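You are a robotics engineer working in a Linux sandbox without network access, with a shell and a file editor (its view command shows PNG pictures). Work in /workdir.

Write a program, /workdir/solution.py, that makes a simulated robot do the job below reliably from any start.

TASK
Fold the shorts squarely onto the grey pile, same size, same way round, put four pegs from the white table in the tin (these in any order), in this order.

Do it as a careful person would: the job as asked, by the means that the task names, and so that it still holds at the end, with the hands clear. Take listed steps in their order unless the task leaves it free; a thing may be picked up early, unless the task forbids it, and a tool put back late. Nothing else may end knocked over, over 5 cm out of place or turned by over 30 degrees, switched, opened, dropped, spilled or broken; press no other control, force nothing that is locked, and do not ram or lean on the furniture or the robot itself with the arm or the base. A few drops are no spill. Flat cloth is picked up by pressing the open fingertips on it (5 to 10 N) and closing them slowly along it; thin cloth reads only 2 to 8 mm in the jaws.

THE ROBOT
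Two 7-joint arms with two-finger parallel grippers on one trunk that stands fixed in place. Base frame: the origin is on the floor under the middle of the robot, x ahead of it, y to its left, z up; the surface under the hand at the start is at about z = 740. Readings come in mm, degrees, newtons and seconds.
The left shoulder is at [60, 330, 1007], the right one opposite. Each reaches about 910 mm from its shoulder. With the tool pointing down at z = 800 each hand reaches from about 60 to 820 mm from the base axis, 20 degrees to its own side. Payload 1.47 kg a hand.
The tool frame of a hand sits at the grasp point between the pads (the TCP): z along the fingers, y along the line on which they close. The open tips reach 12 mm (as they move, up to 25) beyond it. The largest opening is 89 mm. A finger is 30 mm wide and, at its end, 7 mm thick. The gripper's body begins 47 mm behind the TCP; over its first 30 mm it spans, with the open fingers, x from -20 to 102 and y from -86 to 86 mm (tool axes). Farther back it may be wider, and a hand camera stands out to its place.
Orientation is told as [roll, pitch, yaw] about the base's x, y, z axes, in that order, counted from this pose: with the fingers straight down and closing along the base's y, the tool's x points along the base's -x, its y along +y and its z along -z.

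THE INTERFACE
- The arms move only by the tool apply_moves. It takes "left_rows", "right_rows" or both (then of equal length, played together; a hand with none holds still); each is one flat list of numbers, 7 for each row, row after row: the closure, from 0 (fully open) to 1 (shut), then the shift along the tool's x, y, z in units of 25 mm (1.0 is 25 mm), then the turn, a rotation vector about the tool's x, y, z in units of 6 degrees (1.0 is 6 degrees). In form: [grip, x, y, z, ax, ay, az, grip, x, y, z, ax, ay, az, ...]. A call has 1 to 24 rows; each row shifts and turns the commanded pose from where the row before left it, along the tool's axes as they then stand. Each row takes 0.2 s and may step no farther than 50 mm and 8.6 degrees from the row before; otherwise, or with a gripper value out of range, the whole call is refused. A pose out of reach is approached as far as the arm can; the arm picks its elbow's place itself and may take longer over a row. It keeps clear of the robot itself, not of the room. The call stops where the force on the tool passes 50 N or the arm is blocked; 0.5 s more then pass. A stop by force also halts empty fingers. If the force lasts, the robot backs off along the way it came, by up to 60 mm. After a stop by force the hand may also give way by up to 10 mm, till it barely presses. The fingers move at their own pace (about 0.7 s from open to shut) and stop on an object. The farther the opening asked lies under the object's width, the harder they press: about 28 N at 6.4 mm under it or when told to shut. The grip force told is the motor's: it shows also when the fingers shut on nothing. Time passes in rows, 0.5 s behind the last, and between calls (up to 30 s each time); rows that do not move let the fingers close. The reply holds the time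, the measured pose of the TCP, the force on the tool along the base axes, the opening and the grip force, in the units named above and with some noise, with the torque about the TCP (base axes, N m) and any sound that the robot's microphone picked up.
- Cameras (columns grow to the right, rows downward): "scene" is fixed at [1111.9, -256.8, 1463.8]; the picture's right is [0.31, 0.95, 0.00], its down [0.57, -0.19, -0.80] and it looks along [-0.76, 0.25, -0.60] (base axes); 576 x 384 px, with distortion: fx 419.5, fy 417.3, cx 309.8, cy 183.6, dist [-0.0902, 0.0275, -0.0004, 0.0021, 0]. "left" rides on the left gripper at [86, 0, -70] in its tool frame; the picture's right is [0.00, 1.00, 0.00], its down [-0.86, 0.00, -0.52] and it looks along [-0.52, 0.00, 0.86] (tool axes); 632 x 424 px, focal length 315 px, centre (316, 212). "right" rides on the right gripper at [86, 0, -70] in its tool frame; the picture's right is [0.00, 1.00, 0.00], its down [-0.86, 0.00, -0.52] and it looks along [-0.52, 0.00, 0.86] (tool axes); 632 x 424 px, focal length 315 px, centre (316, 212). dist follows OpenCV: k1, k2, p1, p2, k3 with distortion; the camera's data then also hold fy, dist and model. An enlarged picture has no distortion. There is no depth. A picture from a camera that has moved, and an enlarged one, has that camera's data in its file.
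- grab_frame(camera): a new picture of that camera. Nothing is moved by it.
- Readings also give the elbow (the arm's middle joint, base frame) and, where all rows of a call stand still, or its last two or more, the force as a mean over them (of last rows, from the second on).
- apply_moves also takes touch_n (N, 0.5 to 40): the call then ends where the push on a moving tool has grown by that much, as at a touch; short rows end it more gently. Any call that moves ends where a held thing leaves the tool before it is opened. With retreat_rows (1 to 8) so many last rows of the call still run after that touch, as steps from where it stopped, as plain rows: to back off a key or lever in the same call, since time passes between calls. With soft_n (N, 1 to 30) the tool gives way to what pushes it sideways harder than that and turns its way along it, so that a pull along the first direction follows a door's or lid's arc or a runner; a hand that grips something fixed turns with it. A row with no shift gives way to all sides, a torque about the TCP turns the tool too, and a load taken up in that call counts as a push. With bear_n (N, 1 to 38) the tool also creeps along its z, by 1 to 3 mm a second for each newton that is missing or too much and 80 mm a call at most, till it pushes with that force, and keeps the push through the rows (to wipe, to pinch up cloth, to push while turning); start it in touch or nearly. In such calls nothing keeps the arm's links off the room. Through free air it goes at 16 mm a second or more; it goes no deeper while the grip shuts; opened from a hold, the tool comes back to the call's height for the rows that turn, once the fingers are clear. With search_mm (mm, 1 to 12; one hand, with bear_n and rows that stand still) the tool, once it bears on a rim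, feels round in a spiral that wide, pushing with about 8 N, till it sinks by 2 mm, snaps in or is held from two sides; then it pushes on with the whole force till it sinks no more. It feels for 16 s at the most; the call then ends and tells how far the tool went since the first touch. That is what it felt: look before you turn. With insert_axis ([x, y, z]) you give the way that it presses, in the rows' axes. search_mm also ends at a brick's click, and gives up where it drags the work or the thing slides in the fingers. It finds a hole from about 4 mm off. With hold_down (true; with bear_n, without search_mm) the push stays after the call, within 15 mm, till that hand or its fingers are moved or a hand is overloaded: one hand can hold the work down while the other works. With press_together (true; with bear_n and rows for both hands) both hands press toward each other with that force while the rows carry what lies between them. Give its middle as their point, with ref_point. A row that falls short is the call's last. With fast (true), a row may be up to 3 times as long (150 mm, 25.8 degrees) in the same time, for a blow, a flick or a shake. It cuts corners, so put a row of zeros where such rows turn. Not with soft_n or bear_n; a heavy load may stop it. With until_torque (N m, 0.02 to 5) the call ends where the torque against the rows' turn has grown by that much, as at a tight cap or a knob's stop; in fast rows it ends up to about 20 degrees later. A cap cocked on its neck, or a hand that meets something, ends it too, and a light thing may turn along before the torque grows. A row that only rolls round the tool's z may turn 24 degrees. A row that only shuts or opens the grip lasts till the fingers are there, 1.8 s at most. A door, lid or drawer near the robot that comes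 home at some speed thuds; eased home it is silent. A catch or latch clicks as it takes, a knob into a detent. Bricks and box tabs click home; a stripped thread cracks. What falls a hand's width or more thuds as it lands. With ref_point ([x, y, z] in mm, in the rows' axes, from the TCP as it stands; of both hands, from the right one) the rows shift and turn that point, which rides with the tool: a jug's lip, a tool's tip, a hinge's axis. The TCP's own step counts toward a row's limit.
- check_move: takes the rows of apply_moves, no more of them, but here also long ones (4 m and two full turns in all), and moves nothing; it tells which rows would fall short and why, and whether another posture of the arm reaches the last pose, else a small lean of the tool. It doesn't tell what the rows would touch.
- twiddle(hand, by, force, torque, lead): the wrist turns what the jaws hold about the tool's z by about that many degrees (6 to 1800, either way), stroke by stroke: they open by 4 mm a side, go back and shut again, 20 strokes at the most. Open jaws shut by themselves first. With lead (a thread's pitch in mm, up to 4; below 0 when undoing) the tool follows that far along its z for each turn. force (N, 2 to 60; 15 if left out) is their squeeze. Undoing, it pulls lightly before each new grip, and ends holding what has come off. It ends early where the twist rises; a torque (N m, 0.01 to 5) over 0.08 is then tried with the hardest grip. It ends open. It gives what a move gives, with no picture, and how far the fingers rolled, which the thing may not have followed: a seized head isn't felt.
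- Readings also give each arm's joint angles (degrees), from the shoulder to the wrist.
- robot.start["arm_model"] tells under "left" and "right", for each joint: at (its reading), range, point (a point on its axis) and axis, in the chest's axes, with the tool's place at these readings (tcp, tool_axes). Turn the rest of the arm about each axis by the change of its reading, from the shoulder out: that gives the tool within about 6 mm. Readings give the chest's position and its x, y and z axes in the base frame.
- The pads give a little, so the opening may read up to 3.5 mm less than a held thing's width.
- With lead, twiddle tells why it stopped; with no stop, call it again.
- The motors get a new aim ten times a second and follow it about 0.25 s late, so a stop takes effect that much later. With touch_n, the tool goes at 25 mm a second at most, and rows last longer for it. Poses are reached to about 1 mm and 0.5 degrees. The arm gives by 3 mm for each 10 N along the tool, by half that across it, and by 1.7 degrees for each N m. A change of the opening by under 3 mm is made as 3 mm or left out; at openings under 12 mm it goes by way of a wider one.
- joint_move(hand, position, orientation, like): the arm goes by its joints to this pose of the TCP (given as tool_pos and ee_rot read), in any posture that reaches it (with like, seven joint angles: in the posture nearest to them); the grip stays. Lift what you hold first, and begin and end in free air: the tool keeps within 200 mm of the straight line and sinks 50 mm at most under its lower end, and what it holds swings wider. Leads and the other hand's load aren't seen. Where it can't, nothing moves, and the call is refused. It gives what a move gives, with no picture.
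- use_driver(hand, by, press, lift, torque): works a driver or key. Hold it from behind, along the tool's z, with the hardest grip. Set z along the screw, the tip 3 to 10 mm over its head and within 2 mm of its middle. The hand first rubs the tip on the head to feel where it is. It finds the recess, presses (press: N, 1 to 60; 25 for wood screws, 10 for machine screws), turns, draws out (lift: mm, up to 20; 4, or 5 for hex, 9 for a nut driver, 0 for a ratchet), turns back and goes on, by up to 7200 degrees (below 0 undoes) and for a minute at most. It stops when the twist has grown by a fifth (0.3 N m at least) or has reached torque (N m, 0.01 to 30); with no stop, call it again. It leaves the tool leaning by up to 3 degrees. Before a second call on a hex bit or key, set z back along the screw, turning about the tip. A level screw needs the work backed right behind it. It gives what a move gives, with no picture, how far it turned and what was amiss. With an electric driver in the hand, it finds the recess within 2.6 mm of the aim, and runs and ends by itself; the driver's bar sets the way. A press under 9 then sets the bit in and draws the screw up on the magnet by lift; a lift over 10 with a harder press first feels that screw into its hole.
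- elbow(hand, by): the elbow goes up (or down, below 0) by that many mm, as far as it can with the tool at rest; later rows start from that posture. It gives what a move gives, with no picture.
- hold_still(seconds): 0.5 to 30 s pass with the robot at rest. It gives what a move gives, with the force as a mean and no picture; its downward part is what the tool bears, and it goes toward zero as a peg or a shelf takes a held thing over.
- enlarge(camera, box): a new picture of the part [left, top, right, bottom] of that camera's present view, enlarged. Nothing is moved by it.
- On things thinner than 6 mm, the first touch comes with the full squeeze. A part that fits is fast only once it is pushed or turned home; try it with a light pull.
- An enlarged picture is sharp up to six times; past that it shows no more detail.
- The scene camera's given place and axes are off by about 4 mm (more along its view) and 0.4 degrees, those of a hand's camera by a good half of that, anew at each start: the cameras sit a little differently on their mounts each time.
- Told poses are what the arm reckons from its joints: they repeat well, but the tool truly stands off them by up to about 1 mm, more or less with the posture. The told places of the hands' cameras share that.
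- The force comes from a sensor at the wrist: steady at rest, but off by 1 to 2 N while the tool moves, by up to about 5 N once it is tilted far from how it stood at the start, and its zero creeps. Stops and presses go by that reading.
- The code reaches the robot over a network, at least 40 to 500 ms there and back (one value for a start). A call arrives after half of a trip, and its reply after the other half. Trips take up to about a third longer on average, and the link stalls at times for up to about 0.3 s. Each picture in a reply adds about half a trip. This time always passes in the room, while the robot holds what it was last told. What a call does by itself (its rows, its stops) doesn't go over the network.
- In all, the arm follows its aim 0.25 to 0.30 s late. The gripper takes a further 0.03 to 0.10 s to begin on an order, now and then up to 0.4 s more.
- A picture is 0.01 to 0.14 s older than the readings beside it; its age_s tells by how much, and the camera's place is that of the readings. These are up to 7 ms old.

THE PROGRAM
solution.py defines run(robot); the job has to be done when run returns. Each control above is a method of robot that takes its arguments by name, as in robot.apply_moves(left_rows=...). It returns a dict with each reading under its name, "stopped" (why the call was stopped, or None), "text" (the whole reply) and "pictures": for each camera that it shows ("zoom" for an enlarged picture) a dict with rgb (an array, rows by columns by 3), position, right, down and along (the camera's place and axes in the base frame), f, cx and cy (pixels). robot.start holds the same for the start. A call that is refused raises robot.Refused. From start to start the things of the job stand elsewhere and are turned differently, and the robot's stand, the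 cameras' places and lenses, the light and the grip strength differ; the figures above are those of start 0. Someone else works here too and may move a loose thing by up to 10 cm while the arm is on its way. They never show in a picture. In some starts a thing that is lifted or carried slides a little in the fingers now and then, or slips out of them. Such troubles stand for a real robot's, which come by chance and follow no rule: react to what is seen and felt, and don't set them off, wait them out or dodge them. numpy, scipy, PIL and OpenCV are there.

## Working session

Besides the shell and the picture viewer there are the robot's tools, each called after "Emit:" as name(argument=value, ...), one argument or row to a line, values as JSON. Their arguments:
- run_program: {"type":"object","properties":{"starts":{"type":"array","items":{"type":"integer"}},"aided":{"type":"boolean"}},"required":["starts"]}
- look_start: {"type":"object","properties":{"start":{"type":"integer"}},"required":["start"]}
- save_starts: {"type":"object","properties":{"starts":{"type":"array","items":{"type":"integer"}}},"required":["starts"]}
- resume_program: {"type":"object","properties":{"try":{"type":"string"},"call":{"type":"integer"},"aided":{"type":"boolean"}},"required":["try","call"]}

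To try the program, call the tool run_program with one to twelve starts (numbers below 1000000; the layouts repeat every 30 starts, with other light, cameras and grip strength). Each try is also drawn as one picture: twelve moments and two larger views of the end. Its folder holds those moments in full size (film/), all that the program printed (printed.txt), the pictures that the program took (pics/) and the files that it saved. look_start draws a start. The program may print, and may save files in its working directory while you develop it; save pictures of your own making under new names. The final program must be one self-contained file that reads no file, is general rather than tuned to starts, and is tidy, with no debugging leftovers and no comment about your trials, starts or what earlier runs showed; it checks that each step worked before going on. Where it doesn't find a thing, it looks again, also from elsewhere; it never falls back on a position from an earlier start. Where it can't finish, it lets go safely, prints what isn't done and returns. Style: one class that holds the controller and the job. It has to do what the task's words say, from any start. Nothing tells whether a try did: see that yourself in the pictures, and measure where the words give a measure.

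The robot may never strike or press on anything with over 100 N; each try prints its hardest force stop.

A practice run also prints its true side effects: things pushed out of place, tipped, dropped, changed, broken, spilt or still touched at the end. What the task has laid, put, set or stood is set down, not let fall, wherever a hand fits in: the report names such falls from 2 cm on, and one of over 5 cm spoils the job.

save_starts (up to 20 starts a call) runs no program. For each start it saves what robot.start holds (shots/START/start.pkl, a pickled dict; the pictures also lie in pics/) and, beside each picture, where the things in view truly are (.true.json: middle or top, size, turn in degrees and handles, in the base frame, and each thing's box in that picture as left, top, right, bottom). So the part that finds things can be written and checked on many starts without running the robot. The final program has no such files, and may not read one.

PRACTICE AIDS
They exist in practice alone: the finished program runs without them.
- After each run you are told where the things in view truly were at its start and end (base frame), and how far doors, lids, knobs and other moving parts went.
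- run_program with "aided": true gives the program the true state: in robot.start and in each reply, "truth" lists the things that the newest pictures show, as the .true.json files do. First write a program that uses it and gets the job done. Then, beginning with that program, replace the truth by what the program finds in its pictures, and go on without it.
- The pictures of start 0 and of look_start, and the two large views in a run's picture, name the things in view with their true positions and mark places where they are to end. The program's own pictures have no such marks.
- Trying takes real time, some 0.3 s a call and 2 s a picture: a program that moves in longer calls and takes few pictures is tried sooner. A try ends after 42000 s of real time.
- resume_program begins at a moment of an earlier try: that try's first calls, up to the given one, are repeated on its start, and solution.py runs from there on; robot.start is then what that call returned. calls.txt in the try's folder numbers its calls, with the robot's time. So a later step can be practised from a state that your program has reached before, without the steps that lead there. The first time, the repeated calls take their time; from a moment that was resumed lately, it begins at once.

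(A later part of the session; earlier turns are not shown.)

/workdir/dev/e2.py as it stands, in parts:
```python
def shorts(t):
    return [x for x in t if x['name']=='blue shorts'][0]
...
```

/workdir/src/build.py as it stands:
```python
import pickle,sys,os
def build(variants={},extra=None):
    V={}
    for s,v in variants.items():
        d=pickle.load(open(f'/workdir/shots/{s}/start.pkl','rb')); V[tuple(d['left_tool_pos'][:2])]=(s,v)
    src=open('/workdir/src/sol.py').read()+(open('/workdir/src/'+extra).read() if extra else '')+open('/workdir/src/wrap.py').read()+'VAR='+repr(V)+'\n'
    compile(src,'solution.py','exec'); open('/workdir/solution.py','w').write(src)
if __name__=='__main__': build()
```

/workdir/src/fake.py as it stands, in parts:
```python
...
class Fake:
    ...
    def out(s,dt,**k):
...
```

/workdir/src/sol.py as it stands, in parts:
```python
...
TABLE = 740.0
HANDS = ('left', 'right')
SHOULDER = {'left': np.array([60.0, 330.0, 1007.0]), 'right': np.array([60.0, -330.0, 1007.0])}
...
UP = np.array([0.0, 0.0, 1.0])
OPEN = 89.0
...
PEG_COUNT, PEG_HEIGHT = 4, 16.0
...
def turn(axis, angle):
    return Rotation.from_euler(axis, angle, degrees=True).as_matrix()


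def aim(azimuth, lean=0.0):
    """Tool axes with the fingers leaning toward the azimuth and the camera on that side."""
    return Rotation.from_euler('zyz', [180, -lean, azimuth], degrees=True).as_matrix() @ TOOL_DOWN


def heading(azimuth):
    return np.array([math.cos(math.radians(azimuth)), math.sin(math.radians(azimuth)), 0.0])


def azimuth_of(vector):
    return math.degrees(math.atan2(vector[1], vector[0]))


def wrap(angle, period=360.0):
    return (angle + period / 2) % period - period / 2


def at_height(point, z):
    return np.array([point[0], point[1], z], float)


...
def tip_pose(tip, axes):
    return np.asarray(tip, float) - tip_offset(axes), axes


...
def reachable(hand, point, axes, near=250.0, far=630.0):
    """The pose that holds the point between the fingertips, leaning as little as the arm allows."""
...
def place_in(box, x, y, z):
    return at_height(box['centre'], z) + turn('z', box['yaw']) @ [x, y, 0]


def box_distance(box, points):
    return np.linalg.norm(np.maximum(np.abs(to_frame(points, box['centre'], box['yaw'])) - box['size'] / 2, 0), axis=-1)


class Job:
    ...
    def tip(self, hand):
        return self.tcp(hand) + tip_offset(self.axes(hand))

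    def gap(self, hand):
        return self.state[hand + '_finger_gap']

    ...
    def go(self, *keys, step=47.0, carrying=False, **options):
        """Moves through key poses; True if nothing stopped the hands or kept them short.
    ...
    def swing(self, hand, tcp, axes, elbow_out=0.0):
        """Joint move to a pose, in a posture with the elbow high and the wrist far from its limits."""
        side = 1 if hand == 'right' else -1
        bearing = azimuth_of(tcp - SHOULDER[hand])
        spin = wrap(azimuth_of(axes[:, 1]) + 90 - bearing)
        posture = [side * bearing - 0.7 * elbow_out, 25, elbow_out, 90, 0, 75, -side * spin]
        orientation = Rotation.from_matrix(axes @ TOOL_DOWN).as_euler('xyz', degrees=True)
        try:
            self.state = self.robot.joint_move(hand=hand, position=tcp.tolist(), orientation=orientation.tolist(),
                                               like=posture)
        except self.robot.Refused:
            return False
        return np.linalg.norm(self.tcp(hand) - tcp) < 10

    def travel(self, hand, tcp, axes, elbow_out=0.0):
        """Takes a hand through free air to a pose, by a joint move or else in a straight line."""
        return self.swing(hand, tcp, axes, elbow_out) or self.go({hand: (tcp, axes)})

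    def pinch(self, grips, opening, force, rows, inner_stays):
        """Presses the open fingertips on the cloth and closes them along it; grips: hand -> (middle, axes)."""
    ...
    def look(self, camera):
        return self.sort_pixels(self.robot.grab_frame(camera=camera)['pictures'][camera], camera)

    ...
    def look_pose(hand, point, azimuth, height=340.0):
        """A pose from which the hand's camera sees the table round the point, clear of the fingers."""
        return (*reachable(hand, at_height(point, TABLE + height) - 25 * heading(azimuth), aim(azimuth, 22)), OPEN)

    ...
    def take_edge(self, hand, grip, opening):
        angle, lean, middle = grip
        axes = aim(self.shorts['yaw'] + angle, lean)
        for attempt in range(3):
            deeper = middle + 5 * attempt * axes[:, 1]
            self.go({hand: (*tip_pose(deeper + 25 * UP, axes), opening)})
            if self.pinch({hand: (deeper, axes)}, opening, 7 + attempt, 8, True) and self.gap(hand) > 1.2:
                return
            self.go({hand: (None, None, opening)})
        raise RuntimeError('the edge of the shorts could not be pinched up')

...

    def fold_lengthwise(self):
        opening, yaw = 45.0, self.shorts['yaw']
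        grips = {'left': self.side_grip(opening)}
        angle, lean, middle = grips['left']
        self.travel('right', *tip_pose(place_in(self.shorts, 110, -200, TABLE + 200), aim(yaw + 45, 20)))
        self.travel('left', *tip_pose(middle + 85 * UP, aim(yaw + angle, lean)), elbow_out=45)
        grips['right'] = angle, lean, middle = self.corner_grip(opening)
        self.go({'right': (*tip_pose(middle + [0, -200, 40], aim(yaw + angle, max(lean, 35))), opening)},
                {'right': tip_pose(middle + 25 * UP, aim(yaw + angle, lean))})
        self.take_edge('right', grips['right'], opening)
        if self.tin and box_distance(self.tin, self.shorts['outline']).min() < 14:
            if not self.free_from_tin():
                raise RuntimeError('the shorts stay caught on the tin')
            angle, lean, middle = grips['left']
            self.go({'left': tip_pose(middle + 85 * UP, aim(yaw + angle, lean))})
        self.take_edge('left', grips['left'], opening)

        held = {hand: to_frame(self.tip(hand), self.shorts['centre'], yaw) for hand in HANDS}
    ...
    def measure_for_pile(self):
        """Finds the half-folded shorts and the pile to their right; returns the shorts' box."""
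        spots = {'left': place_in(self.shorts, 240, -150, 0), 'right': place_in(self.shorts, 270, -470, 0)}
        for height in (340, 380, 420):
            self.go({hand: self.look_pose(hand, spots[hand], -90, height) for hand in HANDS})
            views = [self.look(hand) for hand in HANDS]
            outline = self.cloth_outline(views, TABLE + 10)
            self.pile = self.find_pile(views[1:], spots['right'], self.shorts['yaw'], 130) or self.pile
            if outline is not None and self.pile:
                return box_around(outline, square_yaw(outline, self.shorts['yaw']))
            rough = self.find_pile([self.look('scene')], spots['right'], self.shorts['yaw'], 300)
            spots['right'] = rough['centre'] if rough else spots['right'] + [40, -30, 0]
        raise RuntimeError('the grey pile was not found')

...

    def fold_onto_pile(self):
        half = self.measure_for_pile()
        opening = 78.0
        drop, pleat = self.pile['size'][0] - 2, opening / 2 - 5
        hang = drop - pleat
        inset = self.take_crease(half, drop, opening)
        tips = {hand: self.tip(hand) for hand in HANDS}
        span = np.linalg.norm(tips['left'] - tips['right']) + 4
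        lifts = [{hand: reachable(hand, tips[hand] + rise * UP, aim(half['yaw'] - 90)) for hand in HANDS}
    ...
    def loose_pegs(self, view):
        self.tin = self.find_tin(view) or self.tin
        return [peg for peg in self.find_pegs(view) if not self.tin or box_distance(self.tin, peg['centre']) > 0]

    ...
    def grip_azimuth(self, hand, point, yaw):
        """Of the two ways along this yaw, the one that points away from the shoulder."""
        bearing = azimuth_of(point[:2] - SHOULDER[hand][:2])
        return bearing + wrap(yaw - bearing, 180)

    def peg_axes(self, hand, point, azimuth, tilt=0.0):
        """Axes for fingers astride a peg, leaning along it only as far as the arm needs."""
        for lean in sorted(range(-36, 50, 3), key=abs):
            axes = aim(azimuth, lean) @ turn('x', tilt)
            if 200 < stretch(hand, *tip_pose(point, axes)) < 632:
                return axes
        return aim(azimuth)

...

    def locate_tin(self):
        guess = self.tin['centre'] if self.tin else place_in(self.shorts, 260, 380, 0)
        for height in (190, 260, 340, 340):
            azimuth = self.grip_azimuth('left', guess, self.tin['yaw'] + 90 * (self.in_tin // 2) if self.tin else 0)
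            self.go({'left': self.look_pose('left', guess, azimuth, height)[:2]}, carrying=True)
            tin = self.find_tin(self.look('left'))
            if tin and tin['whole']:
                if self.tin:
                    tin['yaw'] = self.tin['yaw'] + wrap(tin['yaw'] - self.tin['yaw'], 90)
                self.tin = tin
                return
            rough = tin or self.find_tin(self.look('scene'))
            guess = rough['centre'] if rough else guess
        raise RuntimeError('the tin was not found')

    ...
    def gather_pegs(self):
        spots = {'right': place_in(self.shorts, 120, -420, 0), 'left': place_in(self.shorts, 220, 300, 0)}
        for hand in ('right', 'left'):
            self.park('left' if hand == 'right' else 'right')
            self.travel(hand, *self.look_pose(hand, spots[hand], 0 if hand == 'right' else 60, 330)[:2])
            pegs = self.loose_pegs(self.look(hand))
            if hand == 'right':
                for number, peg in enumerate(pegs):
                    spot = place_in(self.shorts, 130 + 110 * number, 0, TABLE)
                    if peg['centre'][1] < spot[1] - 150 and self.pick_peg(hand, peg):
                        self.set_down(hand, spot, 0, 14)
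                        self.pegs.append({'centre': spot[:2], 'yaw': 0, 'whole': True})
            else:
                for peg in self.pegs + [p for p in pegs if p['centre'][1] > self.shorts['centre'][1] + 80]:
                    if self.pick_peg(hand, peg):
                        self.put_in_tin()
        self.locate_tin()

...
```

```bash
cd /workdir; python - <<'E'
s=open('src/sol.py').read()
s=s.replace("""        self.travel('right', *tip_pose(place_in(self.shorts, 110, -200, TABLE + 200), aim(yaw + 45, 20)))
""","")
s=s.replace("""        self.go({'right': (*tip_pose(middle + [0, -200, 40], aim(yaw + angle, max(lean, 35))), opening)},
                {'right': tip_pose(middle + 25 * UP, aim(yaw + angle, lean))})
""","""        self.travel('right', *tip_pose(middle + [30, -170, 70], aim(yaw + angle, max(lean, 25))), elbow_out=55)
        self.go({'right': (*tip_pose(middle + [15, -90, 35], aim(yaw + angle, max(lean, 25))), opening)},
                {'right': tip_pose(middle + 25 * UP, aim(yaw + angle, lean))})
""")
s=s.replace("""            self.go({hand: self.look_pose(hand, spots[hand], -90, height) for hand in HANDS})
            views""","""            for hand in ('right', 'left'):
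                self.travel(hand, *self.look_pose(hand, spots[hand], -90, height)[:2], elbow_out=20)
            self.go({hand: (None, None, OPEN) for hand in HANDS})
            views""")
s=s.replace("""            self.go({hand: (*tip_pose(deeper + 25 * UP, axes), opening)})
            if self.pinch(""","""            if np.linalg.norm(self.tip(hand) - deeper - 25 * UP) > 4:
                self.go({hand: (*tip_pose(deeper + 25 * UP, axes), opening)})
            if self.pinch(""")
open('src/sol.py','w').write(s)
E
python src/build.py; (python src/fake.py $(seq 0 14) > tmp/f1.txt 2>&1 & python src/fake.py $(seq 15 29) > tmp/f2.txt 2>&1; wait); cat tmp/f1.txt tmp/f2.txt | grep -v misfit | sed 's/fold_lengthwise/FL/; s/fold_onto_pile/FP/; s/  */ /g' | cut -c1-125 | awk '/^==/{n=0} n++<4'; grep -h corner_grip tmp/fake*.txt | cut -c18-26 | tr '\n' ' '
```

```text
== 0 [325. 20.] t=211 in tin 4
== 1 [325. 70.] t=194 in tin 4
== 2 [275. 70.] t=199 in tin 4
== 3 [275. 120.] t=194 in tin 4
== 4 [325. 120.] t=219 in tin 4
== 5 [225. 70.] t=214 in tin 4
== 6 [275. 120.] t=206 in tin 4
== 7 [325. 20.] t=209 in tin 4
== 8 [275. 70.] t=206 in tin 4
[101] gather_pegs>pick_peg t=172.0 !!left reach: row 3 off 34 q=[ 18. -43. -28. 179. -29. 41. 97.]
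[102] gather_pegs>pick_peg t=173.6 !!left reach: row 3 off 31 q=[ 24. -35. -40. 179. -42. 33. 105.]
[103] gather_pegs>pick_peg t=174.5 !!left reach: row 0 off 28 q=[ 26. -35. -43. 179. -45. 34. 106.]
== 9 [225. 20.] t=213 in tin 4
== 10 [275. 70.] t=214 in tin 4
[50] gather_pegs>pick_peg t=96.9 !!right reach: row 3 off 14 q=[ 9. -38. -29. 179. -29. 38. -65.]
[51] gather_pegs>pick_peg t=98.5 !!right reach: row 3 off 16 q=[ 12. -30. -35. 179. -35. 29. -61.]
[52] gather_pegs>pick_peg t=99.4 !!right reach: row 0 off 15 q=[ 13. -30. -36. 179. -36. 30. -60.]
== 11 [375. 70.] t=209 in tin 4
== 12 [325. 120.] t=199 in tin 4
== 13 [275. -30.] t=210 in tin 4
== 14 [225. 70.] t=215 in tin 4
== 15 [275. 120.] t=215 in tin 4
== 16 [375. 20.] t=198 in tin 4
== 17 [325. -30.] t=196 in tin 4
[15] FL t=29.5 !!right reach: row 9 off 5 q=[ 173. 46. -120. 147. 72. 29. -39.]
== 18 [325. 20.] t=213 in tin 4
== 19 [325. 20.] t=210 in tin 4
== 20 [225. 120.] t=212 in tin 4
[50] gather_pegs>pick_peg t=97.3 !!right reach: row 4 off 59 q=[ 21. -64. -50. 179. -53. 61. -43.]
[51] gather_pegs>pick_peg t=98.9 !!right reach: row 3 off 42 q=[ 32. -67. -73. 179. -74. 66. -32.]
[52] gather_pegs>pick_peg t=99.8 !!right reach: row 0 off 40 q=[ 33. -70. -75. 179. -76. 69. -32.]
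== 21 [325. 120.] t=205 in tin 4
== 22 [325. 170.] t=208 in tin 4
== 23 [275. -30.] t=212 in tin 4
== 24 [225. 170.] t=198 in tin 4
== 25 [ 375. -130.] t=212 in tin 4
[11] FL>free_from_tin t=23.1 !!left reach: row 2 off 29 q=[18. 66. 3. 34. -2. 79. 20.]
[24] FL t=48.8 !!left reach: row 14 off 52 q=[42. 92. 1. 26. -2. 4. 34.]
[25] FL t=50.7 !!left reach: row 5 off 254 q=[ 44. 111. -1. -1. -0. 39. 35.]
== 26 [375. 20.] t=198 in tin 4
== 27 [225. 170.] t=198 in tin 4
[57] gather_pegs>set_down t=107.3 !!right reach: row 15 off 229 q=[173. -87. -97. 51. -53. 100. 67.]
[58] gather_pegs>set_down t=108.2 !!right reach: row 0 off 229 q=[173. -88. -95. 51. -55. 101. 67.]
[59] gather_pegs>set_down t=110.5 !!right reach: row 7 off 229 q=[173. -91. -93. 50. -59. 101. 67.]
== 28 [275. 120.] t=195 in tin 4
== 29 [325. 70.] t=214 in tin 4
[55, 40,  [65, 40,  [75, 38,  [75, 44,  [85, 38,  [45, 36,  [85, 38,  [85, 38,  [65, 40,  [45, 36,  [55, 40,  [55, 40,  [75, 38,  [95, 40,  [85, 36,  [85, 42,  [45, 36,  [95, 42,  [45, 28,  [65, 40,  [95, 42,  [85, 38,  [65, 40,  [85, 38,  [85, 38,  [85, 38,  [85, 38,  [55, 40,  [75, 38,  [65, 40,  
```

```bash
cd /workdir; python - <<'E'
s=open('src/sol.py').read()
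a=s.index("    def peg_axes("); b=s.index("    def locate_tin(")
s=s[:a]+'''    def hover(self, hand, pose, opening):
        """Goes to a pose; close to its own shoulder the arm gets there only with the elbow turned out."""
        distance = np.linalg.norm((pose[0] - SHOULDER[hand])[:2])
        if distance < 300 and np.linalg.norm(pose[0] - self.tcp(hand)) > 60:
            self.swing(hand, *pose, elbow_out=np.interp(distance, [170, 300], [100, 45]))
        self.go({hand: (*pose, opening)})

    def pick_peg(self, hand, peg):
        """Looks at a peg from close above, grips it across its middle and lifts it."""
        height = 115
        for _ in range(4):
            axes = aim(self.grip_azimuth(hand, peg['centre'], peg['yaw']), 0 if height < 200 else 12)
            self.hover(hand, reachable(hand, at_height(peg['centre'], TABLE + height), axes, near=0), 60.0)
            nearest = min(self.loose_pegs(self.look(hand)), default=None,
                          key=lambda other: np.linalg.norm(other['centre'] - peg['centre']))
            if nearest is None:
                height = 300
                continue
            moved, peg = np.linalg.norm(nearest['centre'] - peg['centre']), nearest
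            if moved < 40 and peg['whole'] and height < 200:
                break
            height = 115
        else:
            return False
        facing = azimuth_of(self.axes(hand)[:, 0])
        azimuth = facing + wrap(peg['yaw'] - facing, 180)
        tilt = sum(14 * side for side in (1, -1)
                   if box_distance(self.pile, peg['centre'] + side * 60 * heading(azimuth + 90)[:2]) < 15)
        spot = at_height(peg['centre'], TABLE + 6 + abs(tilt) / 4)
        tcp, axes = reachable(hand, spot, aim(azimuth) @ turn('x', tilt), near=0)
        back = -axes[:, 2]
        self.go({hand: (tcp + 70 * back, axes, 38.0)}, {hand: (tcp + 20 * back,)})
        self.go({hand: (tcp,)}, step=5, touch_n=6)
        if np.linalg.norm(self.tcp(hand) - tcp) < 7:
            self.go({hand: (None, None, 0.0)})
        self.go({hand: (tcp + 50 * back,)}, {hand: (tcp + 50 * back + 60 * UP,)}, carrying=True)
        return 8 < self.gap(hand) < 30

    def set_down(self, hand, spot, yaw, clearance):
        """Lowers the held peg onto the spot until it touches, and lets go; False if it never got there."""
        tcp, axes = reachable(hand, spot + 6 * UP, aim(self.grip_azimuth(hand, spot, yaw)), near=0)
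        if not self.go({hand: (tcp + (clearance + 45) * UP, axes)}, {hand: (tcp + clearance * UP,)}, carrying=True):
            return False
        for depth, step in ((6, 5), (-6, 2)):
            if not self.go({hand: (tcp + depth * UP,)}, step=step, carrying=True, touch_n=4):
                break
        landed = self.tcp(hand)[2] - tcp[2] < PEG_HEIGHT + 4
        if landed:
            self.go({hand: (None, None, self.gap(hand) + 12)})
        self.go({hand: (at_height(self.tcp(hand), tcp[2] + clearance + 60),)}, step=30)
        return landed

'''+s[b:]
s=s.replace("spot = place_in(self.shorts, 130 + 110 * number, 0, TABLE)","spot = place_in(self.shorts, 110 + 100 * number, -0.6 * self.shorts['centre'][1], TABLE)")
s=s.replace("p['centre'][1] > self.shorts['centre'][1] + 80","all(np.linalg.norm(p['centre'] - q['centre']) > 40 for q in self.pegs)")
s=s.replace("posture = [side * bearing - 0.7 * elbow_out, 25, elbow_out, 90, 0, 75, -side * spin]","posture = [side * bearing - 0.8 * elbow_out, 25, elbow_out, 100, -0.4 * elbow_out, 70, -side * spin]")
open('src/sol.py','w').write(s)
E
python - <<'E'
import sys; sys.path.insert(0,'/workdir/src')
from sol import *
# a peg with the pile on its left (+y): the hand has to lean so that its body is toward -y
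print((aim(0)@turn('x',14))[:,2].round(2),'z axis should have +y')
E
python src/build.py; python src/fake.py 8 10 20 27 14 24 11 | grep -v misfit | sed 's/  */ /g' | cut -c1-135; grep -h 'hover JM' -A5 tmp/fake20.txt | grep -v '=  *[a-z]*_\| pic\|   = ' | cut -c1-140
```

```text
[ 0.    0.24 -0.97] z axis should have +y
== 8 [275. 70.] t=211 in tin 4
[104] gather_pegs>pick_peg t=176.8 !!left reach: row 2 off 4 q=[-142. 53. 122. 179. -57. 54. 116.]
[105] gather_pegs>pick_peg t=178.3 !!left reach: row 2 off 4 q=[-140. 48. 117. 179. -63. 49. 118.]
== 10 [275. 70.] t=217 in tin 4
== 20 [225. 120.] t=215 in tin 4
[51] gather_pegs>pick_peg t=98.6 !!right reach: row 2 off 39 q=[-149. 74. 114. 179. -67. 73. -34.]
[52] gather_pegs>pick_peg t=100.1 !!right reach: row 3 off 34 q=[-145. 78. 100. 179. -81. 78. -30.]
[53] gather_pegs>pick_peg t=101.0 !!right reach: row 0 off 33 q=[-145. 80. 99. 179. -81. 79. -29.]
[54] gather_pegs>pick_peg t=102.5 !!right reach: row 1 off 10 q=[-141. 90. 117. 179. -63. 90. -28.]
[104] gather_pegs>pick_peg t=177.4 !!left reach: row 2 off 89 q=[-163. 109. 97. 179. -79. 107. 106.]
[105] gather_pegs>pick_peg t=178.9 !!left reach: row 3 off 126 q=[-173. 96. 87. 179. -91. 97. 96.]
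== 27 [225. 170.] t=201 in tin 4
== 14 [225. 70.] t=220 in tin 4
[63] gather_pegs>pick_peg t=116.3 !!right reach: row 2 off 7 q=[-129. 54. 122. 179. -58. 54. 63.]
[64] gather_pegs>pick_peg t=117.8 !!right reach: row 3 off 4 q=[-126. 48. 114. 179. -65. 48. 67.]
[65] gather_pegs>pick_peg t=118.7 !!right reach: row 0 off 4 q=[-125. 48. 114. 179. -66. 48. 67.]
[66] gather_pegs>pick_peg t=120.2 !!right reach: row 0 off 3 q=[-128. 57. 122. 179. -58. 58. 64.]
== 24 [225. 170.] t=200 in tin 4
== 11 [375. 70.] t=208 in tin 4
[48] gather_pegs>pick_peg>hover JM t=96.4  | r [230,-339,852] f=[0,0,0] gap=89.0 q=[-147,81,142,175,-38,85,-37]
[49] gather_pegs>pick_peg>hover t=97.3  | r [230,-339,852] f=[0,0,0] gap=60.0 q=[-147,81,142,175,-38,85,-37]
[51] gather_pegs>pick_peg t=98.6  | r [230,-339,763] f=[0,0,0] gap=37.99999999999999 q=[-149,74,114,179,-67,73,-34] !! right reach: row 2 of
--
[60] gather_pegs>pick_peg>hover JM t=113.9  | r [283,-221,852] f=[0,0,0] gap=29.999999999999993 q=[-19,-54,46,164,40,66,0]
[61] gather_pegs>pick_peg>hover t=114.8  | r [283,-221,852] f=[0,0,0] gap=60.0 q=[-19,-54,46,164,40,66,0]
[63] gather_pegs>pick_peg t=116.1  | r [283,-221,763] f=[0,0,0] gap=37.99999999999999 q=[-23,-36,63,170,52,42,-3]
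--
[101] gather_pegs>pick_peg>hover JM t=175.2  | l [200,316,852] f=[0,0,0] gap=29.999999999999993 q=[-142,93,147,179,-33,94,112]
[102] gather_pegs>pick_peg>hover t=176.1  | l [200,316,852] f=[0,0,0] gap=60.0 q=[-142,93,147,179,-33,94,112]
[104] gather_pegs>pick_peg t=177.4  | l [200,316,763] f=[0,0,0] gap=37.99999999999999 q=[-163,109,97,179,-79,107,106] !! left reach: row 2 o
--
[115] gather_pegs>pick_peg>hover JM t=194.4  | l [296,515,852] f=[0,0,0] gap=29.999999999999993 q=[-81,-35,43,157,29,54,-101]
[116] gather_pegs>pick_peg>hover t=195.3  | l [296,515,852] f=[0,0,0] gap=60.0 q=[-81,-35,43,157,29,54,-101]
[118] gather_pegs>pick_peg t=196.6  | l [296,515,763] f=[0,0,0] gap=37.99999999999999 q=[-89,-17,56,162,28,30,-97]
```

```bash
cd /workdir; python - <<'E'
s=open('src/sol.py').read()
s=s.replace("""        spot = at_height(peg['centre'], TABLE + 6 + abs(tilt) / 4)
        tcp, axes = reachable(hand, spot, aim(azimuth) @ turn('x', tilt), near=0)
        back = -axes[:, 2]
        self.go({hand: (tcp + 70 * back, axes, 38.0)}, {hand: (tcp + 20 * back,)})
        self.go({hand: (tcp,)}, step=5, touch_n=6)
        if np.linalg.norm(self.tcp(hand) - tcp) < 7:
            self.go({hand: (None, None, 0.0)})
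""","""        tcp, axes = reachable(hand, at_height(peg['centre'], TABLE + 6), aim(azimuth) @ turn('x', tilt), near=155)
        back, slope = -axes[:, 2], np.abs(axes[2, :2]).sum()
        self.go({hand: (tcp + 70 * back, axes, 36.0)}, {hand: (tcp + 22 * back,)})
        self.go({hand: (tcp + 20 * slope * back,)}, step=5, touch_n=6)
        if np.linalg.norm(self.tcp(hand) - tcp) < 7 + 20 * slope:
            self.go({hand: (tcp + 10 * slope * back, None, 0.0), 'rows': 3})
""")
s=s.replace("axes, near=0), 60.0)","axes, near=175), 60.0)").replace("spot, yaw)), near=0)","spot, yaw)), near=155)")
s=s.replace("if distance < 300 and","if distance < 285 and").replace("np.interp(distance, [170, 300], [100, 45])","np.interp(distance, [200, 285], [90, 50])")
s=s.replace("posture = [side * bearing - 0.8 * elbow_out, 25, elbow_out, 100, -0.4 * elbow_out, 70, -side * spin]","posture = [side * bearing - 0.8 * elbow_out, 25 + 0.3 * elbow_out, elbow_out, 100, -0.5 * elbow_out, 70,\n                   -side * spin]")
open('src/sol.py','w').write(s)
E
python src/build.py; python src/fake.py 8 10 20 27 14 24 5 9| grep -v misfit | sed 's/  */ /g' | cut -c1-135; grep -h 'hover JM' -A7 tmp/fake20.txt | grep -v '=  *[a-z]*_\| pic\|   = ' | cut -c1-140
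```

```text
== 8 [275. 70.] t=214 in tin 4
== 10 [275. 70.] t=219 in tin 4
== 20 [225. 120.] t=217 in tin 4
== 27 [225. 170.] t=204 in tin 4
== 14 [225. 70.] t=223 in tin 4
== 24 [225. 170.] t=203 in tin 4
== 5 [225. 70.] t=226 in tin 4
== 9 [225. 20.] t=222 in tin 4
[48] gather_pegs>pick_peg>hover JM t=96.4  | r [230,-336,852] f=[0,0,0] gap=89.0 q=[-141,71,138,170,-36,84,-36]
[49] gather_pegs>pick_peg>hover t=97.3  | r [230,-336,852] f=[0,0,0] gap=60.0 q=[-141,71,138,170,-36,84,-36]
[51] gather_pegs>pick_peg t=98.6  | r [236,-335,764] f=[0,0,0] gap=36.0 q=[-133,48,116,171,-48,62,-36]
[52] gather_pegs>pick_peg t=100.1  | r [232,-335,748] f=[0,0,0] gap=36.0 q=[-132,44,113,172,-51,58,-36]
[53] gather_pegs>pick_peg t=101.4  | r [232,-335,745] f=[0,0,0] gap=18 q=[-132,43,112,173,-51,57,-36]
--
[60] gather_pegs>pick_peg>hover JM t=114.3  | r [283,-221,852] f=[0,0,0] gap=29.999999999999993 q=[-123,46,147,165,-27,59,54]
[61] gather_pegs>pick_peg>hover t=115.2  | r [283,-221,852] f=[0,0,0] gap=60.0 q=[-123,46,147,165,-27,59,54]
[63] gather_pegs>pick_peg t=116.5  | r [283,-221,765] f=[0,0,0] gap=36.0 q=[-121,27,138,172,-33,34,55]
[64] gather_pegs>pick_peg t=118.2  | r [283,-221,743] f=[0,0,0] gap=36.0 q=[-119,19,135,172,-33,26,54]
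[65] gather_pegs>pick_peg t=119.5  | r [283,-221,743] f=[0,0,0] gap=18 q=[-119,19,135,172,-33,26,54]
--
[101] gather_pegs>pick_peg>hover JM t=177.4  | l [200,319,852] f=[0,0,0] gap=29.999999999999993 q=[-133,72,139,171,-32,89,114]
[102] gather_pegs>pick_peg>hover t=178.3  | l [200,319,852] f=[0,0,0] gap=60.0 q=[-133,72,139,171,-32,89,114]
[104] gather_pegs>pick_peg t=179.8  | l [207,319,764] f=[0,0,0] gap=36.0 q=[-124,47,116,171,-44,66,114]
[105] gather_pegs>pick_peg t=181.1  | l [202,320,750] f=[0,0,0] gap=36.0 q=[-124,44,113,173,-46,62,114]
[106] gather_pegs>pick_peg t=182.4  | l [201,320,747] f=[0,0,0] gap=18 q=[-123,43,112,173,-47,61,114]
```

Emit:
run_program(
  starts=[0,4,5,13,20,23,2,16,27,24],
  aided=true,
)

```text
start 0: the program ran to its end; ended at 59 s after 24 calls; force stops 1, the hardest at 50 N; side effects: peg tin was pushed out of place; picture: runs/010_start0/film.png
truly, at the start (base frame, mm): blue shorts middle [563.0, 20.0, 742.0], its own corners (two of the hem, then the upper outer ends) [[325.0, 338.0, 745.0], [325.0, -298.0, 745.0], [805.0, -179.0, 746.0], [804.0, 215.0, 750.0]], the middle of its top edge [805.0, 20.0, 742.0], 100% lying open; peg middle [298.0, -219.0, 748.0], turned -95.0 degrees; peg tin top [560.0, 377.0, 744.0], turned -90.0 degrees; peg middle [404.0, 362.0, 748.0], turned 18.0 degrees; peg middle [357.0, -441.0, 748.0], turned -148.0 degrees; peg middle [393.0, 434.0, 748.0], turned -116.0 degrees; tin middle [560.0, 377.0, 763.0], turned -90.0 degrees; folded grey shorts middle [631.0, -443.0, 764.0], turned -88.0 degrees; folded grey shorts middle [636.0, -437.0, 748.0], turned -91.0 degrees
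truly, at the end (base frame, mm): blue shorts middle [553.0, 24.0, 743.0], its own corners (two of the hem, then the upper outer ends) [[347.0, 313.0, 749.0], [327.0, -298.0, 743.0], [803.0, -162.0, 745.0], [778.0, 233.0, 750.0]], the middle of its top edge [792.0, 37.0, 742.0], 97% lying open; peg middle [298.0, -219.0, 748.0], turned -95.0 degrees; peg tin top [522.0, 333.0, 744.0], turned -85.0 degrees; peg middle [404.0, 362.0, 748.0], turned 18.0 degrees; peg middle [357.0, -441.0, 748.0], turned -148.0 degrees; peg middle [393.0, 434.0, 748.0], turned -116.0 degrees; tin middle [522.0, 333.0, 763.0], turned -85.0 degrees
Not done: the shorts stay caught on the tin

start 4: the program ran to its end; ended at 198 s after 104 calls; force stops 1, the hardest at 50 N; side effects: peg tin tipped; peg tin was pushed out of place; airer peg was dropped, not set down; peg was let fall 27 cm into its place; picture: runs/010_start4/film.png
truly, at the start (base frame, mm): blue shorts middle [563.0, 120.0, 742.0], its own corners (two of the hem, then the upper outer ends) [[326.0, 438.0, 744.0], [325.0, -198.0, 745.0], [805.0, -79.0, 746.0], [804.0, 315.0, 750.0]], the middle of its top edge [805.0, 120.0, 742.0], 100% lying open; peg middle [339.0, -300.0, 748.0], turned 167.0 degrees; peg tin top [560.0, 477.0, 744.0], turned -90.0 degrees; peg middle [299.0, -194.0, 748.0], turned 78.0 degrees; peg middle [354.0, 541.0, 748.0], turned -54.0 degrees; peg middle [435.0, 471.0, 748.0], turned 104.0 degrees; tin middle [560.0, 477.0, 763.0], turned -90.0 degrees; folded grey shorts middle [568.0, -356.0, 764.0], turned -88.0 degrees; folded grey shorts middle [574.0, -349.0, 748.0], turned -90.0 degrees
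truly, at the end (base frame, mm): blue shorts middle [543.0, -349.0, 807.0], its own corners (two of the hem, then the upper outer ends) [[654.0, -450.0, 773.0], [620.0, -509.0, 773.0], [686.0, -395.0, 800.0], [620.0, -347.0, 874.0]], the middle of its top edge [653.0, -225.0, 781.0], 26% lying open; peg middle [559.0, 432.0, 748.0], turned -111.0 degrees; peg tin top [586.0, -350.0, 813.0], turned 172.0 degrees; peg middle [539.0, 49.0, 748.0], turned 180.0 degrees; peg middle [354.0, 541.0, 748.0], turned -54.0 degrees; peg middle [432.0, 470.0, 748.0], turned 95.0 degrees; folded grey shorts middle [568.0, -355.0, 764.0], turned -88.0 degrees; folded grey shorts middle [574.0, -349.0, 748.0], turned -90.0 degrees
truly, parts that move: kitchen scale tare button slides from 0 (shut) to 2 (open) mm: -0 at the start, -0 to -0 on the way, -0 at the end
misfit [ 11.  -7. -10. -17.]
Not done: the tin was not found

start 5: the program ran to its end; ended at 214 s after 101 calls; force stops 2, the hardest at 56 N; side effects: peg tin tipped; peg tin was pushed out of place; airer peg was dropped, not set down; picture: runs/010_start5/film.png
truly, at the start (base frame, mm): blue shorts middle [463.0, 70.0, 742.0], its own corners (two of the hem, then the upper outer ends) [[226.0, 388.0, 744.0], [225.0, -248.0, 745.0], [705.0, -129.0, 746.0], [704.0, 265.0, 750.0]], the middle of its top edge [705.0, 70.0, 742.0], 100% lying open; peg middle [270.0, -276.0, 748.0], turned -14.0 degrees; peg tin top [460.0, 427.0, 744.0], turned -90.0 degrees; peg middle [268.0, -333.0, 748.0], turned -174.0 degrees; peg middle [605.0, 376.0, 748.0], turned 102.0 degrees; peg middle [322.0, 466.0, 748.0], turned -90.0 degrees; tin middle [460.0, 427.0, 763.0], turned -90.0 degrees
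truly, at the end (base frame, mm): blue shorts middle [399.0, -364.0, 807.0], its own corners (two of the hem, then the upper outer ends) [[466.0, -475.0, 787.0], [421.0, -559.0, 771.0], [536.0, -408.0, 776.0], [505.0, -386.0, 831.0]], the middle of its top edge [526.0, -239.0, 795.0], 26% lying open; peg middle [377.0, 118.0, 748.0], turned -98.0 degrees; peg tin top [404.0, -405.0, 813.0], turned 178.0 degrees; peg middle [268.0, -333.0, 748.0], turned -174.0 degrees; peg middle [605.0, 376.0, 748.0], turned 102.0 degrees; peg middle [270.0, -276.0, 748.0], turned -14.0 degrees; folded grey shorts middle [482.0, -392.0, 764.0], turned -93.0 degrees; folded grey shorts middle [488.0, -387.0, 748.0], turned -96.0 degrees
misfit [ 74.  -3. -72.   9.]
Not done: the tin was not found

start 13: the program ran to its end; ended at 192 s after 97 calls; force stops 1, the hardest at 50 N; side effects: peg tin tipped; peg tin was pushed out of place; airer peg was dropped, not set down; peg was let fall 30 cm into its place; picture: runs/010_start13/film.png
truly, at the start (base frame, mm): blue shorts middle [513.0, -30.0, 742.0], its own corners (two of the hem, then the upper outer ends) [[275.0, 288.0, 744.0], [275.0, -348.0, 745.0], [755.0, -229.0, 746.0], [754.0, 166.0, 750.0]], the middle of its top edge [755.0, -30.0, 742.0], 100% lying open; peg middle [272.0, 363.0, 748.0], turned 27.0 degrees; peg tin top [510.0, 327.0, 744.0], turned -90.0 degrees; peg middle [308.0, -391.0, 748.0], turned 180.0 degrees; peg middle [360.0, 322.0, 748.0], turned -20.0 degrees; peg middle [262.0, -527.0, 748.0], turned -62.0 degrees; folded grey shorts middle [529.0, -502.0, 764.0], turned -91.0 degrees; folded grey shorts middle [535.0, -496.0, 748.0], turned -93.0 degrees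; tin middle [510.0, 327.0, 763.0], turned -90.0 degrees
truly, at the end (base frame, mm): blue shorts middle [500.0, -475.0, 810.0], its own corners (two of the hem, then the upper outer ends) [[619.0, -533.0, 773.0], [571.0, -574.0, 773.0], [626.0, -550.0, 778.0], [575.0, -578.0, 836.0]], the middle of its top edge [638.0, -400.0, 794.0], 26% lying open; peg middle [540.0, 266.0, 748.0], turned -128.0 degrees; peg tin top [509.0, -474.0, 813.0], turned -142.0 degrees; peg middle [493.0, -14.0, 748.0], turned 180.0 degrees; peg middle [360.0, 322.0, 748.0], turned -20.0 degrees; peg middle [272.0, 363.0, 748.0], turned 27.0 degrees; folded grey shorts middle [529.0, -502.0, 764.0], turned -91.0 degrees; folded grey shorts middle [535.0, -496.0, 748.0], turned -93.0 degrees
truly, parts that move: kitchen scale tare button slides from 0 (shut) to 2 (open) mm: -0 at the start, -0 to -0 on the way, -0 at the end; kettle switch turns from 0 (shut) to 14 (open) degrees: -0 at the start, -0 to -0 on the way, -0 at the end
misfit [  9. -26. -15.   9.]
Not done: the tin was not found

start 20: the program ran to its end; ended at 35 s after 18 calls; force stops 0; side effects: none; picture: runs/010_start20/film.png
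truly, at the start (base frame, mm): blue shorts middle [463.0, 120.0, 742.0], its own corners (two of the hem, then the upper outer ends) [[225.0, 438.0, 745.0], [225.0, -198.0, 745.0], [705.0, -78.0, 746.0], [704.0, 315.0, 750.0]], the middle of its top edge [705.0, 120.0, 742.0], 100% lying open; peg middle [283.0, -221.0, 748.0], turned -6.0 degrees; peg tin top [460.0, 477.0, 744.0], turned -90.0 degrees; peg middle [230.0, -339.0, 748.0], turned 68.0 degrees; peg middle [296.0, 515.0, 748.0], turned 141.0 degrees; peg middle [200.0, 317.0, 748.0], turned 75.0 degrees; tin middle [460.0, 477.0, 763.0], turned -90.0 degrees; folded grey shorts middle [492.0, -350.0, 764.0], turned -87.0 degrees; folded grey shorts middle [497.0, -344.0, 748.0], turned -90.0 degrees
truly, at the end (base frame, mm): blue shorts middle [455.0, 129.0, 742.0], its own corners (two of the hem, then the upper outer ends) [[233.0, 435.0, 741.0], [229.0, -197.0, 744.0], [699.0, -67.0, 745.0], [692.0, 328.0, 749.0]], the middle of its top edge [696.0, 132.0, 742.0], 100% lying open; peg middle [283.0, -221.0, 748.0], turned -6.0 degrees; peg tin top [451.0, 479.0, 744.0], turned -95.0 degrees; peg middle [230.0, -339.0, 748.0], turned 68.0 degrees; peg middle [296.0, 515.0, 748.0], turned 141.0 degrees; peg middle [199.0, 317.0, 748.0], turned 78.0 degrees; tin middle [451.0, 479.0, 763.0], turned -95.0 degrees
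Not done: the shorts stay caught on the tin

start 23: the program ran to its end; ended at 175 s after 93 calls; force stops 1, the hardest at 50 N; side effects: peg tin tipped; peg tin was pushed out of place; airer peg was dropped, not set down; peg was let fall 30 cm into its place; picture: runs/010_start23/film.png
truly, at the start (base frame, mm): blue shorts middle [513.0, -30.0, 742.0], its own corners (two of the hem, then the upper outer ends) [[275.0, 288.0, 744.0], [276.0, -348.0, 744.0], [755.0, -229.0, 745.0], [754.0, 166.0, 750.0]], the middle of its top edge [755.0, -30.0, 742.0], 100% lying open; peg middle [313.0, -373.0, 748.0], turned -11.0 degrees; peg tin top [510.0, 327.0, 744.0], turned -90.0 degrees; peg middle [670.0, 290.0, 748.0], turned -60.0 degrees; peg middle [256.0, 232.0, 748.0], turned 89.0 degrees; peg middle [330.0, -449.0, 748.0], turned -158.0 degrees; tin middle [510.0, 327.0, 763.0], turned -90.0 degrees; folded grey shorts middle [537.0, -493.0, 764.0], turned -88.0 degrees; folded grey shorts middle [542.0, -486.0, 748.0], turned -90.0 degrees
truly, at the end (base frame, mm): blue shorts middle [519.0, -465.0, 807.0], its own corners (two of the hem, then the upper outer ends) [[594.0, -532.0, 818.0], [610.0, -608.0, 773.0], [649.0, -540.0, 804.0], [625.0, -534.0, 867.0]], the middle of its top edge [665.0, -369.0, 786.0], 26% lying open; peg middle [473.0, 332.0, 748.0], turned 20.0 degrees; peg tin top [568.0, -493.0, 813.0], turned 164.0 degrees; peg middle [487.0, -12.0, 748.0], turned -180.0 degrees; peg middle [254.0, 232.0, 748.0], turned 85.0 degrees; peg middle [670.0, 290.0, 748.0], turned -60.0 degrees; folded grey shorts middle [546.0, -488.0, 764.0], turned -92.0 degrees; folded grey shorts middle [552.0, -482.0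, 748.0], turned -94.0 degrees
misfit [ 20. -40. -12.   4.]
Not done: the tin was not found

start 2: the program ran to its end; ended at 222 s after 121 calls; force stops 0; side effects: none; picture: runs/010_start2/film.png
truly, at the start (base frame, mm): blue shorts middle [513.0, 70.0, 742.0], its own corners (two of the hem, then the upper outer ends) [[275.0, 388.0, 745.0], [275.0, -247.0, 746.0], [755.0, -129.0, 746.0], [754.0, 265.0, 750.0]], the middle of its top edge [755.0, 70.0, 742.0], 100% lying open; peg middle [294.0, 421.0, 748.0], turned 174.0 degrees; peg tin top [583.0, 462.0, 744.0], turned -173.0 degrees; peg middle [314.0, -371.0, 748.0], turned -177.0 degrees; peg middle [302.0, -287.0, 748.0], turned -1.0 degrees; peg middle [454.0, 421.0, 748.0], turned 144.0 degrees; tin middle [583.0, 462.0, 762.0], turned -173.0 degrees; folded grey shorts middle [516.0, -395.0, 765.0], turned -89.0 degrees; folded grey shorts middle [522.0, -389.0, 749.0], turned -91.0 degrees
truly, at the end (base frame, mm): blue shorts middle [501.0, -378.0, 781.0], its own corners (two of the hem, then the upper outer ends) [[557.0, -527.0, 774.0], [585.0, -542.0, 771.0], [647.0, -437.0, 775.0], [631.0, -442.0, 805.0]], the middle of its top edge [644.0, -254.0, 796.0], 30% lying open; peg middle [584.0, 480.0, 752.0], turned 7.0 degrees; peg tin top [583.0, 462.0, 744.0], turned -173.0 degrees; peg middle [588.0, 442.0, 752.0], turned -173.0 degrees; peg middle [562.0, 464.0, 768.0], turned -83.0 degrees; peg middle [600.0, 470.0, 768.0], turned -83.0 degrees; tin middle [583.0, 462.0, 762.0], turned -173.0 degrees; folded grey shorts middle [526.0, -391.0, 764.0], turned -93.0 degrees; folded grey shorts middle [532.0, -385.0, 748.0], turned -95.0 degrees
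misfit [ 21. -11. -17.   2.]

start 16: the program ran to its end; ended at 264 s after 127 calls; force stops 0; side effects: none; picture: runs/010_start16/film.png
truly, at the start (base frame, mm): blue shorts middle [613.0, 20.0, 742.0], its own corners (two of the hem, then the upper outer ends) [[375.0, 338.0, 745.0], [375.0, -298.0, 745.0], [855.0, -179.0, 746.0], [854.0, 215.0, 750.0]], the middle of its top edge [855.0, 20.0, 742.0], 100% lying open; peg middle [368.0, 390.0, 748.0], turned 48.0 degrees; peg tin top [612.0, 418.0, 744.0], turned -86.0 degrees; peg middle [387.0, -317.0, 748.0], turned -5.0 degrees; peg middle [467.0, -353.0, 748.0], turned -74.0 degrees; peg middle [464.0, 357.0, 748.0], turned -13.0 degrees; tin middle [612.0, 418.0, 762.0], turned -86.0 degrees; folded grey shorts middle [645.0, -452.0, 764.0], turned -90.0 degrees; folded grey shorts middle [650.0, -446.0, 748.0], turned -93.0 degrees
truly, at the end (base frame, mm): blue shorts middle [627.0, -420.0, 784.0], its own corners (two of the hem, then the upper outer ends) [[660.0, -529.0, 773.0], [730.0, -566.0, 769.0], [782.0, -472.0, 775.0], [746.0, -501.0, 806.0]], the middle of its top edge [775.0, -312.0, 799.0], 30% lying open; peg middle [612.0, 438.0, 752.0], turned 4.0 degrees; peg tin top [612.0, 418.0, 744.0], turned -85.0 degrees; peg middle [618.0, 398.0, 752.0], turned 5.0 degrees; peg middle [596.0, 416.0, 768.0], turned 94.0 degrees; peg middle [631.0, 420.0, 768.0], turned 95.0 degrees; tin middle [612.0, 418.0, 762.0], turned -85.0 degrees; folded grey shorts middle [644.0, -452.0, 764.0], turned -90.0 degrees; folded grey shorts middle [650.0, -446.0, 748.0], turned -93.0 degrees
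misfit [ 16. -31.   2.   2.]

start 27: the program ran to its end; ended at 198 s after 102 calls; force stops 0; side effects: none; picture: runs/010_start27/film.png
truly, at the start (base frame, mm): blue shorts middle [463.0, 170.0, 742.0], its own corners (two of the hem, then the upper outer ends) [[225.0, 488.0, 743.0], [226.0, -148.0, 744.0], [705.0, -29.0, 745.0], [704.0, 366.0, 749.0]], the middle of its top edge [705.0, 170.0, 742.0], 100% lying open; peg middle [248.0, -421.0, 748.0], turned -104.0 degrees; peg tin top [534.0, 558.0, 744.0], turned 92.0 degrees; peg middle [229.0, -214.0, 748.0], turned 75.0 degrees; peg middle [371.0, 526.0, 748.0], turned 158.0 degrees; peg middle [236.0, 530.0, 748.0], turned 41.0 degrees; tin middle [534.0, 558.0, 762.0], turned 92.0 degrees; folded grey shorts middle [466.0, -296.0, 765.0], turned -89.0 degrees; folded grey shorts middle [472.0, -289.0, 749.0], turned -91.0 degrees
truly, at the end (base frame, mm): blue shorts middle [460.0, -271.0, 782.0], its own corners (two of the hem, then the upper outer ends) [[515.0, -437.0, 774.0], [540.0, -437.0, 781.0], [608.0, -328.0, 775.0], [592.0, -348.0, 790.0]], the middle of its top edge [608.0, -155.0, 796.0], 30% lying open; peg middle [539.0, 575.0, 752.0], turned 2.0 degrees; peg tin top [534.0, 558.0, 744.0], turned 92.0 degrees; peg middle [537.0, 537.0, 752.0], turned 2.0 degrees; peg middle [514.0, 557.0, 768.0], turned -88.0 degrees; peg middle [248.0, -421.0, 748.0], turned -104.0 degrees; tin middle [534.0, 558.0, 762.0], turned 92.0 degrees; folded grey shorts middle [480.0, -290.0, 764.0], turned -94.0 degrees; folded grey shorts middle [485.0, -284.0, 748.0], turned -97.0 degrees
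truly, parts that move: kitchen scale tare button slides from 0 (shut) to 2 (open) mm: -0 at the start, -0 to -0 on the way, -0 at the end; kettle switch turns from 0 (shut) to 14 (open) degrees: -0 at the start, -0 to -0 on the way, -0 at the end
misfit [ 14. -17.  -9.   4.]

start 24: the program ran to its end; ended at 154 s after 80 calls; force stops 0; side effects: airer peg was dropped, not set down; peg was let fall 15 cm into its place; picture: runs/010_start24/film.png
truly, at the start (base frame, mm): blue shorts middle [463.0, 170.0, 742.0], its own corners (two of the hem, then the upper outer ends) [[225.0, 488.0, 744.0], [226.0, -148.0, 745.0], [705.0, -29.0, 745.0], [704.0, 366.0, 750.0]], the middle of its top edge [705.0, 170.0, 742.0], 100% lying open; peg middle [440.0, 560.0, 748.0], turned -97.0 degrees; peg tin top [563.0, 568.0, 744.0], turned -79.0 degrees; peg middle [258.0, -230.0, 748.0], turned -165.0 degrees; peg middle [363.0, 558.0, 748.0], turned -157.0 degrees; peg middle [207.0, -150.0, 748.0], turned -93.0 degrees; tin middle [563.0, 568.0, 762.0], turned -79.0 degrees
truly, at the end (base frame, mm): blue shorts middle [462.0, -265.0, 782.0], its own corners (two of the hem, then the upper outer ends) [[520.0, -392.0, 773.0], [553.0, -411.0, 805.0], [608.0, -322.0, 776.0], [579.0, -362.0, 788.0]], the middle of its top edge [611.0, -170.0, 800.0], 29% lying open; peg middle [391.0, 505.0, 748.0], turned -49.0 degrees; peg tin top [563.0, 568.0, 744.0], turned -79.0 degrees; peg middle [434.0, 68.0, 748.0], turned 180.0 degrees; peg middle [363.0, 558.0, 748.0], turned -157.0 degrees; peg middle [440.0, 560.0, 748.0], turned -97.0 degrees; tin middle [563.0, 568.0, 762.0], turned -79.0 degrees; folded grey shorts middle [484.0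, -288.0, 764.0], turned -96.0 degrees; folded grey shorts middle [490.0, -282.0, 748.0], turned -99.0 degrees
misfit [ 19. -27. -11.   6.]
Not done: the tin was not found
```

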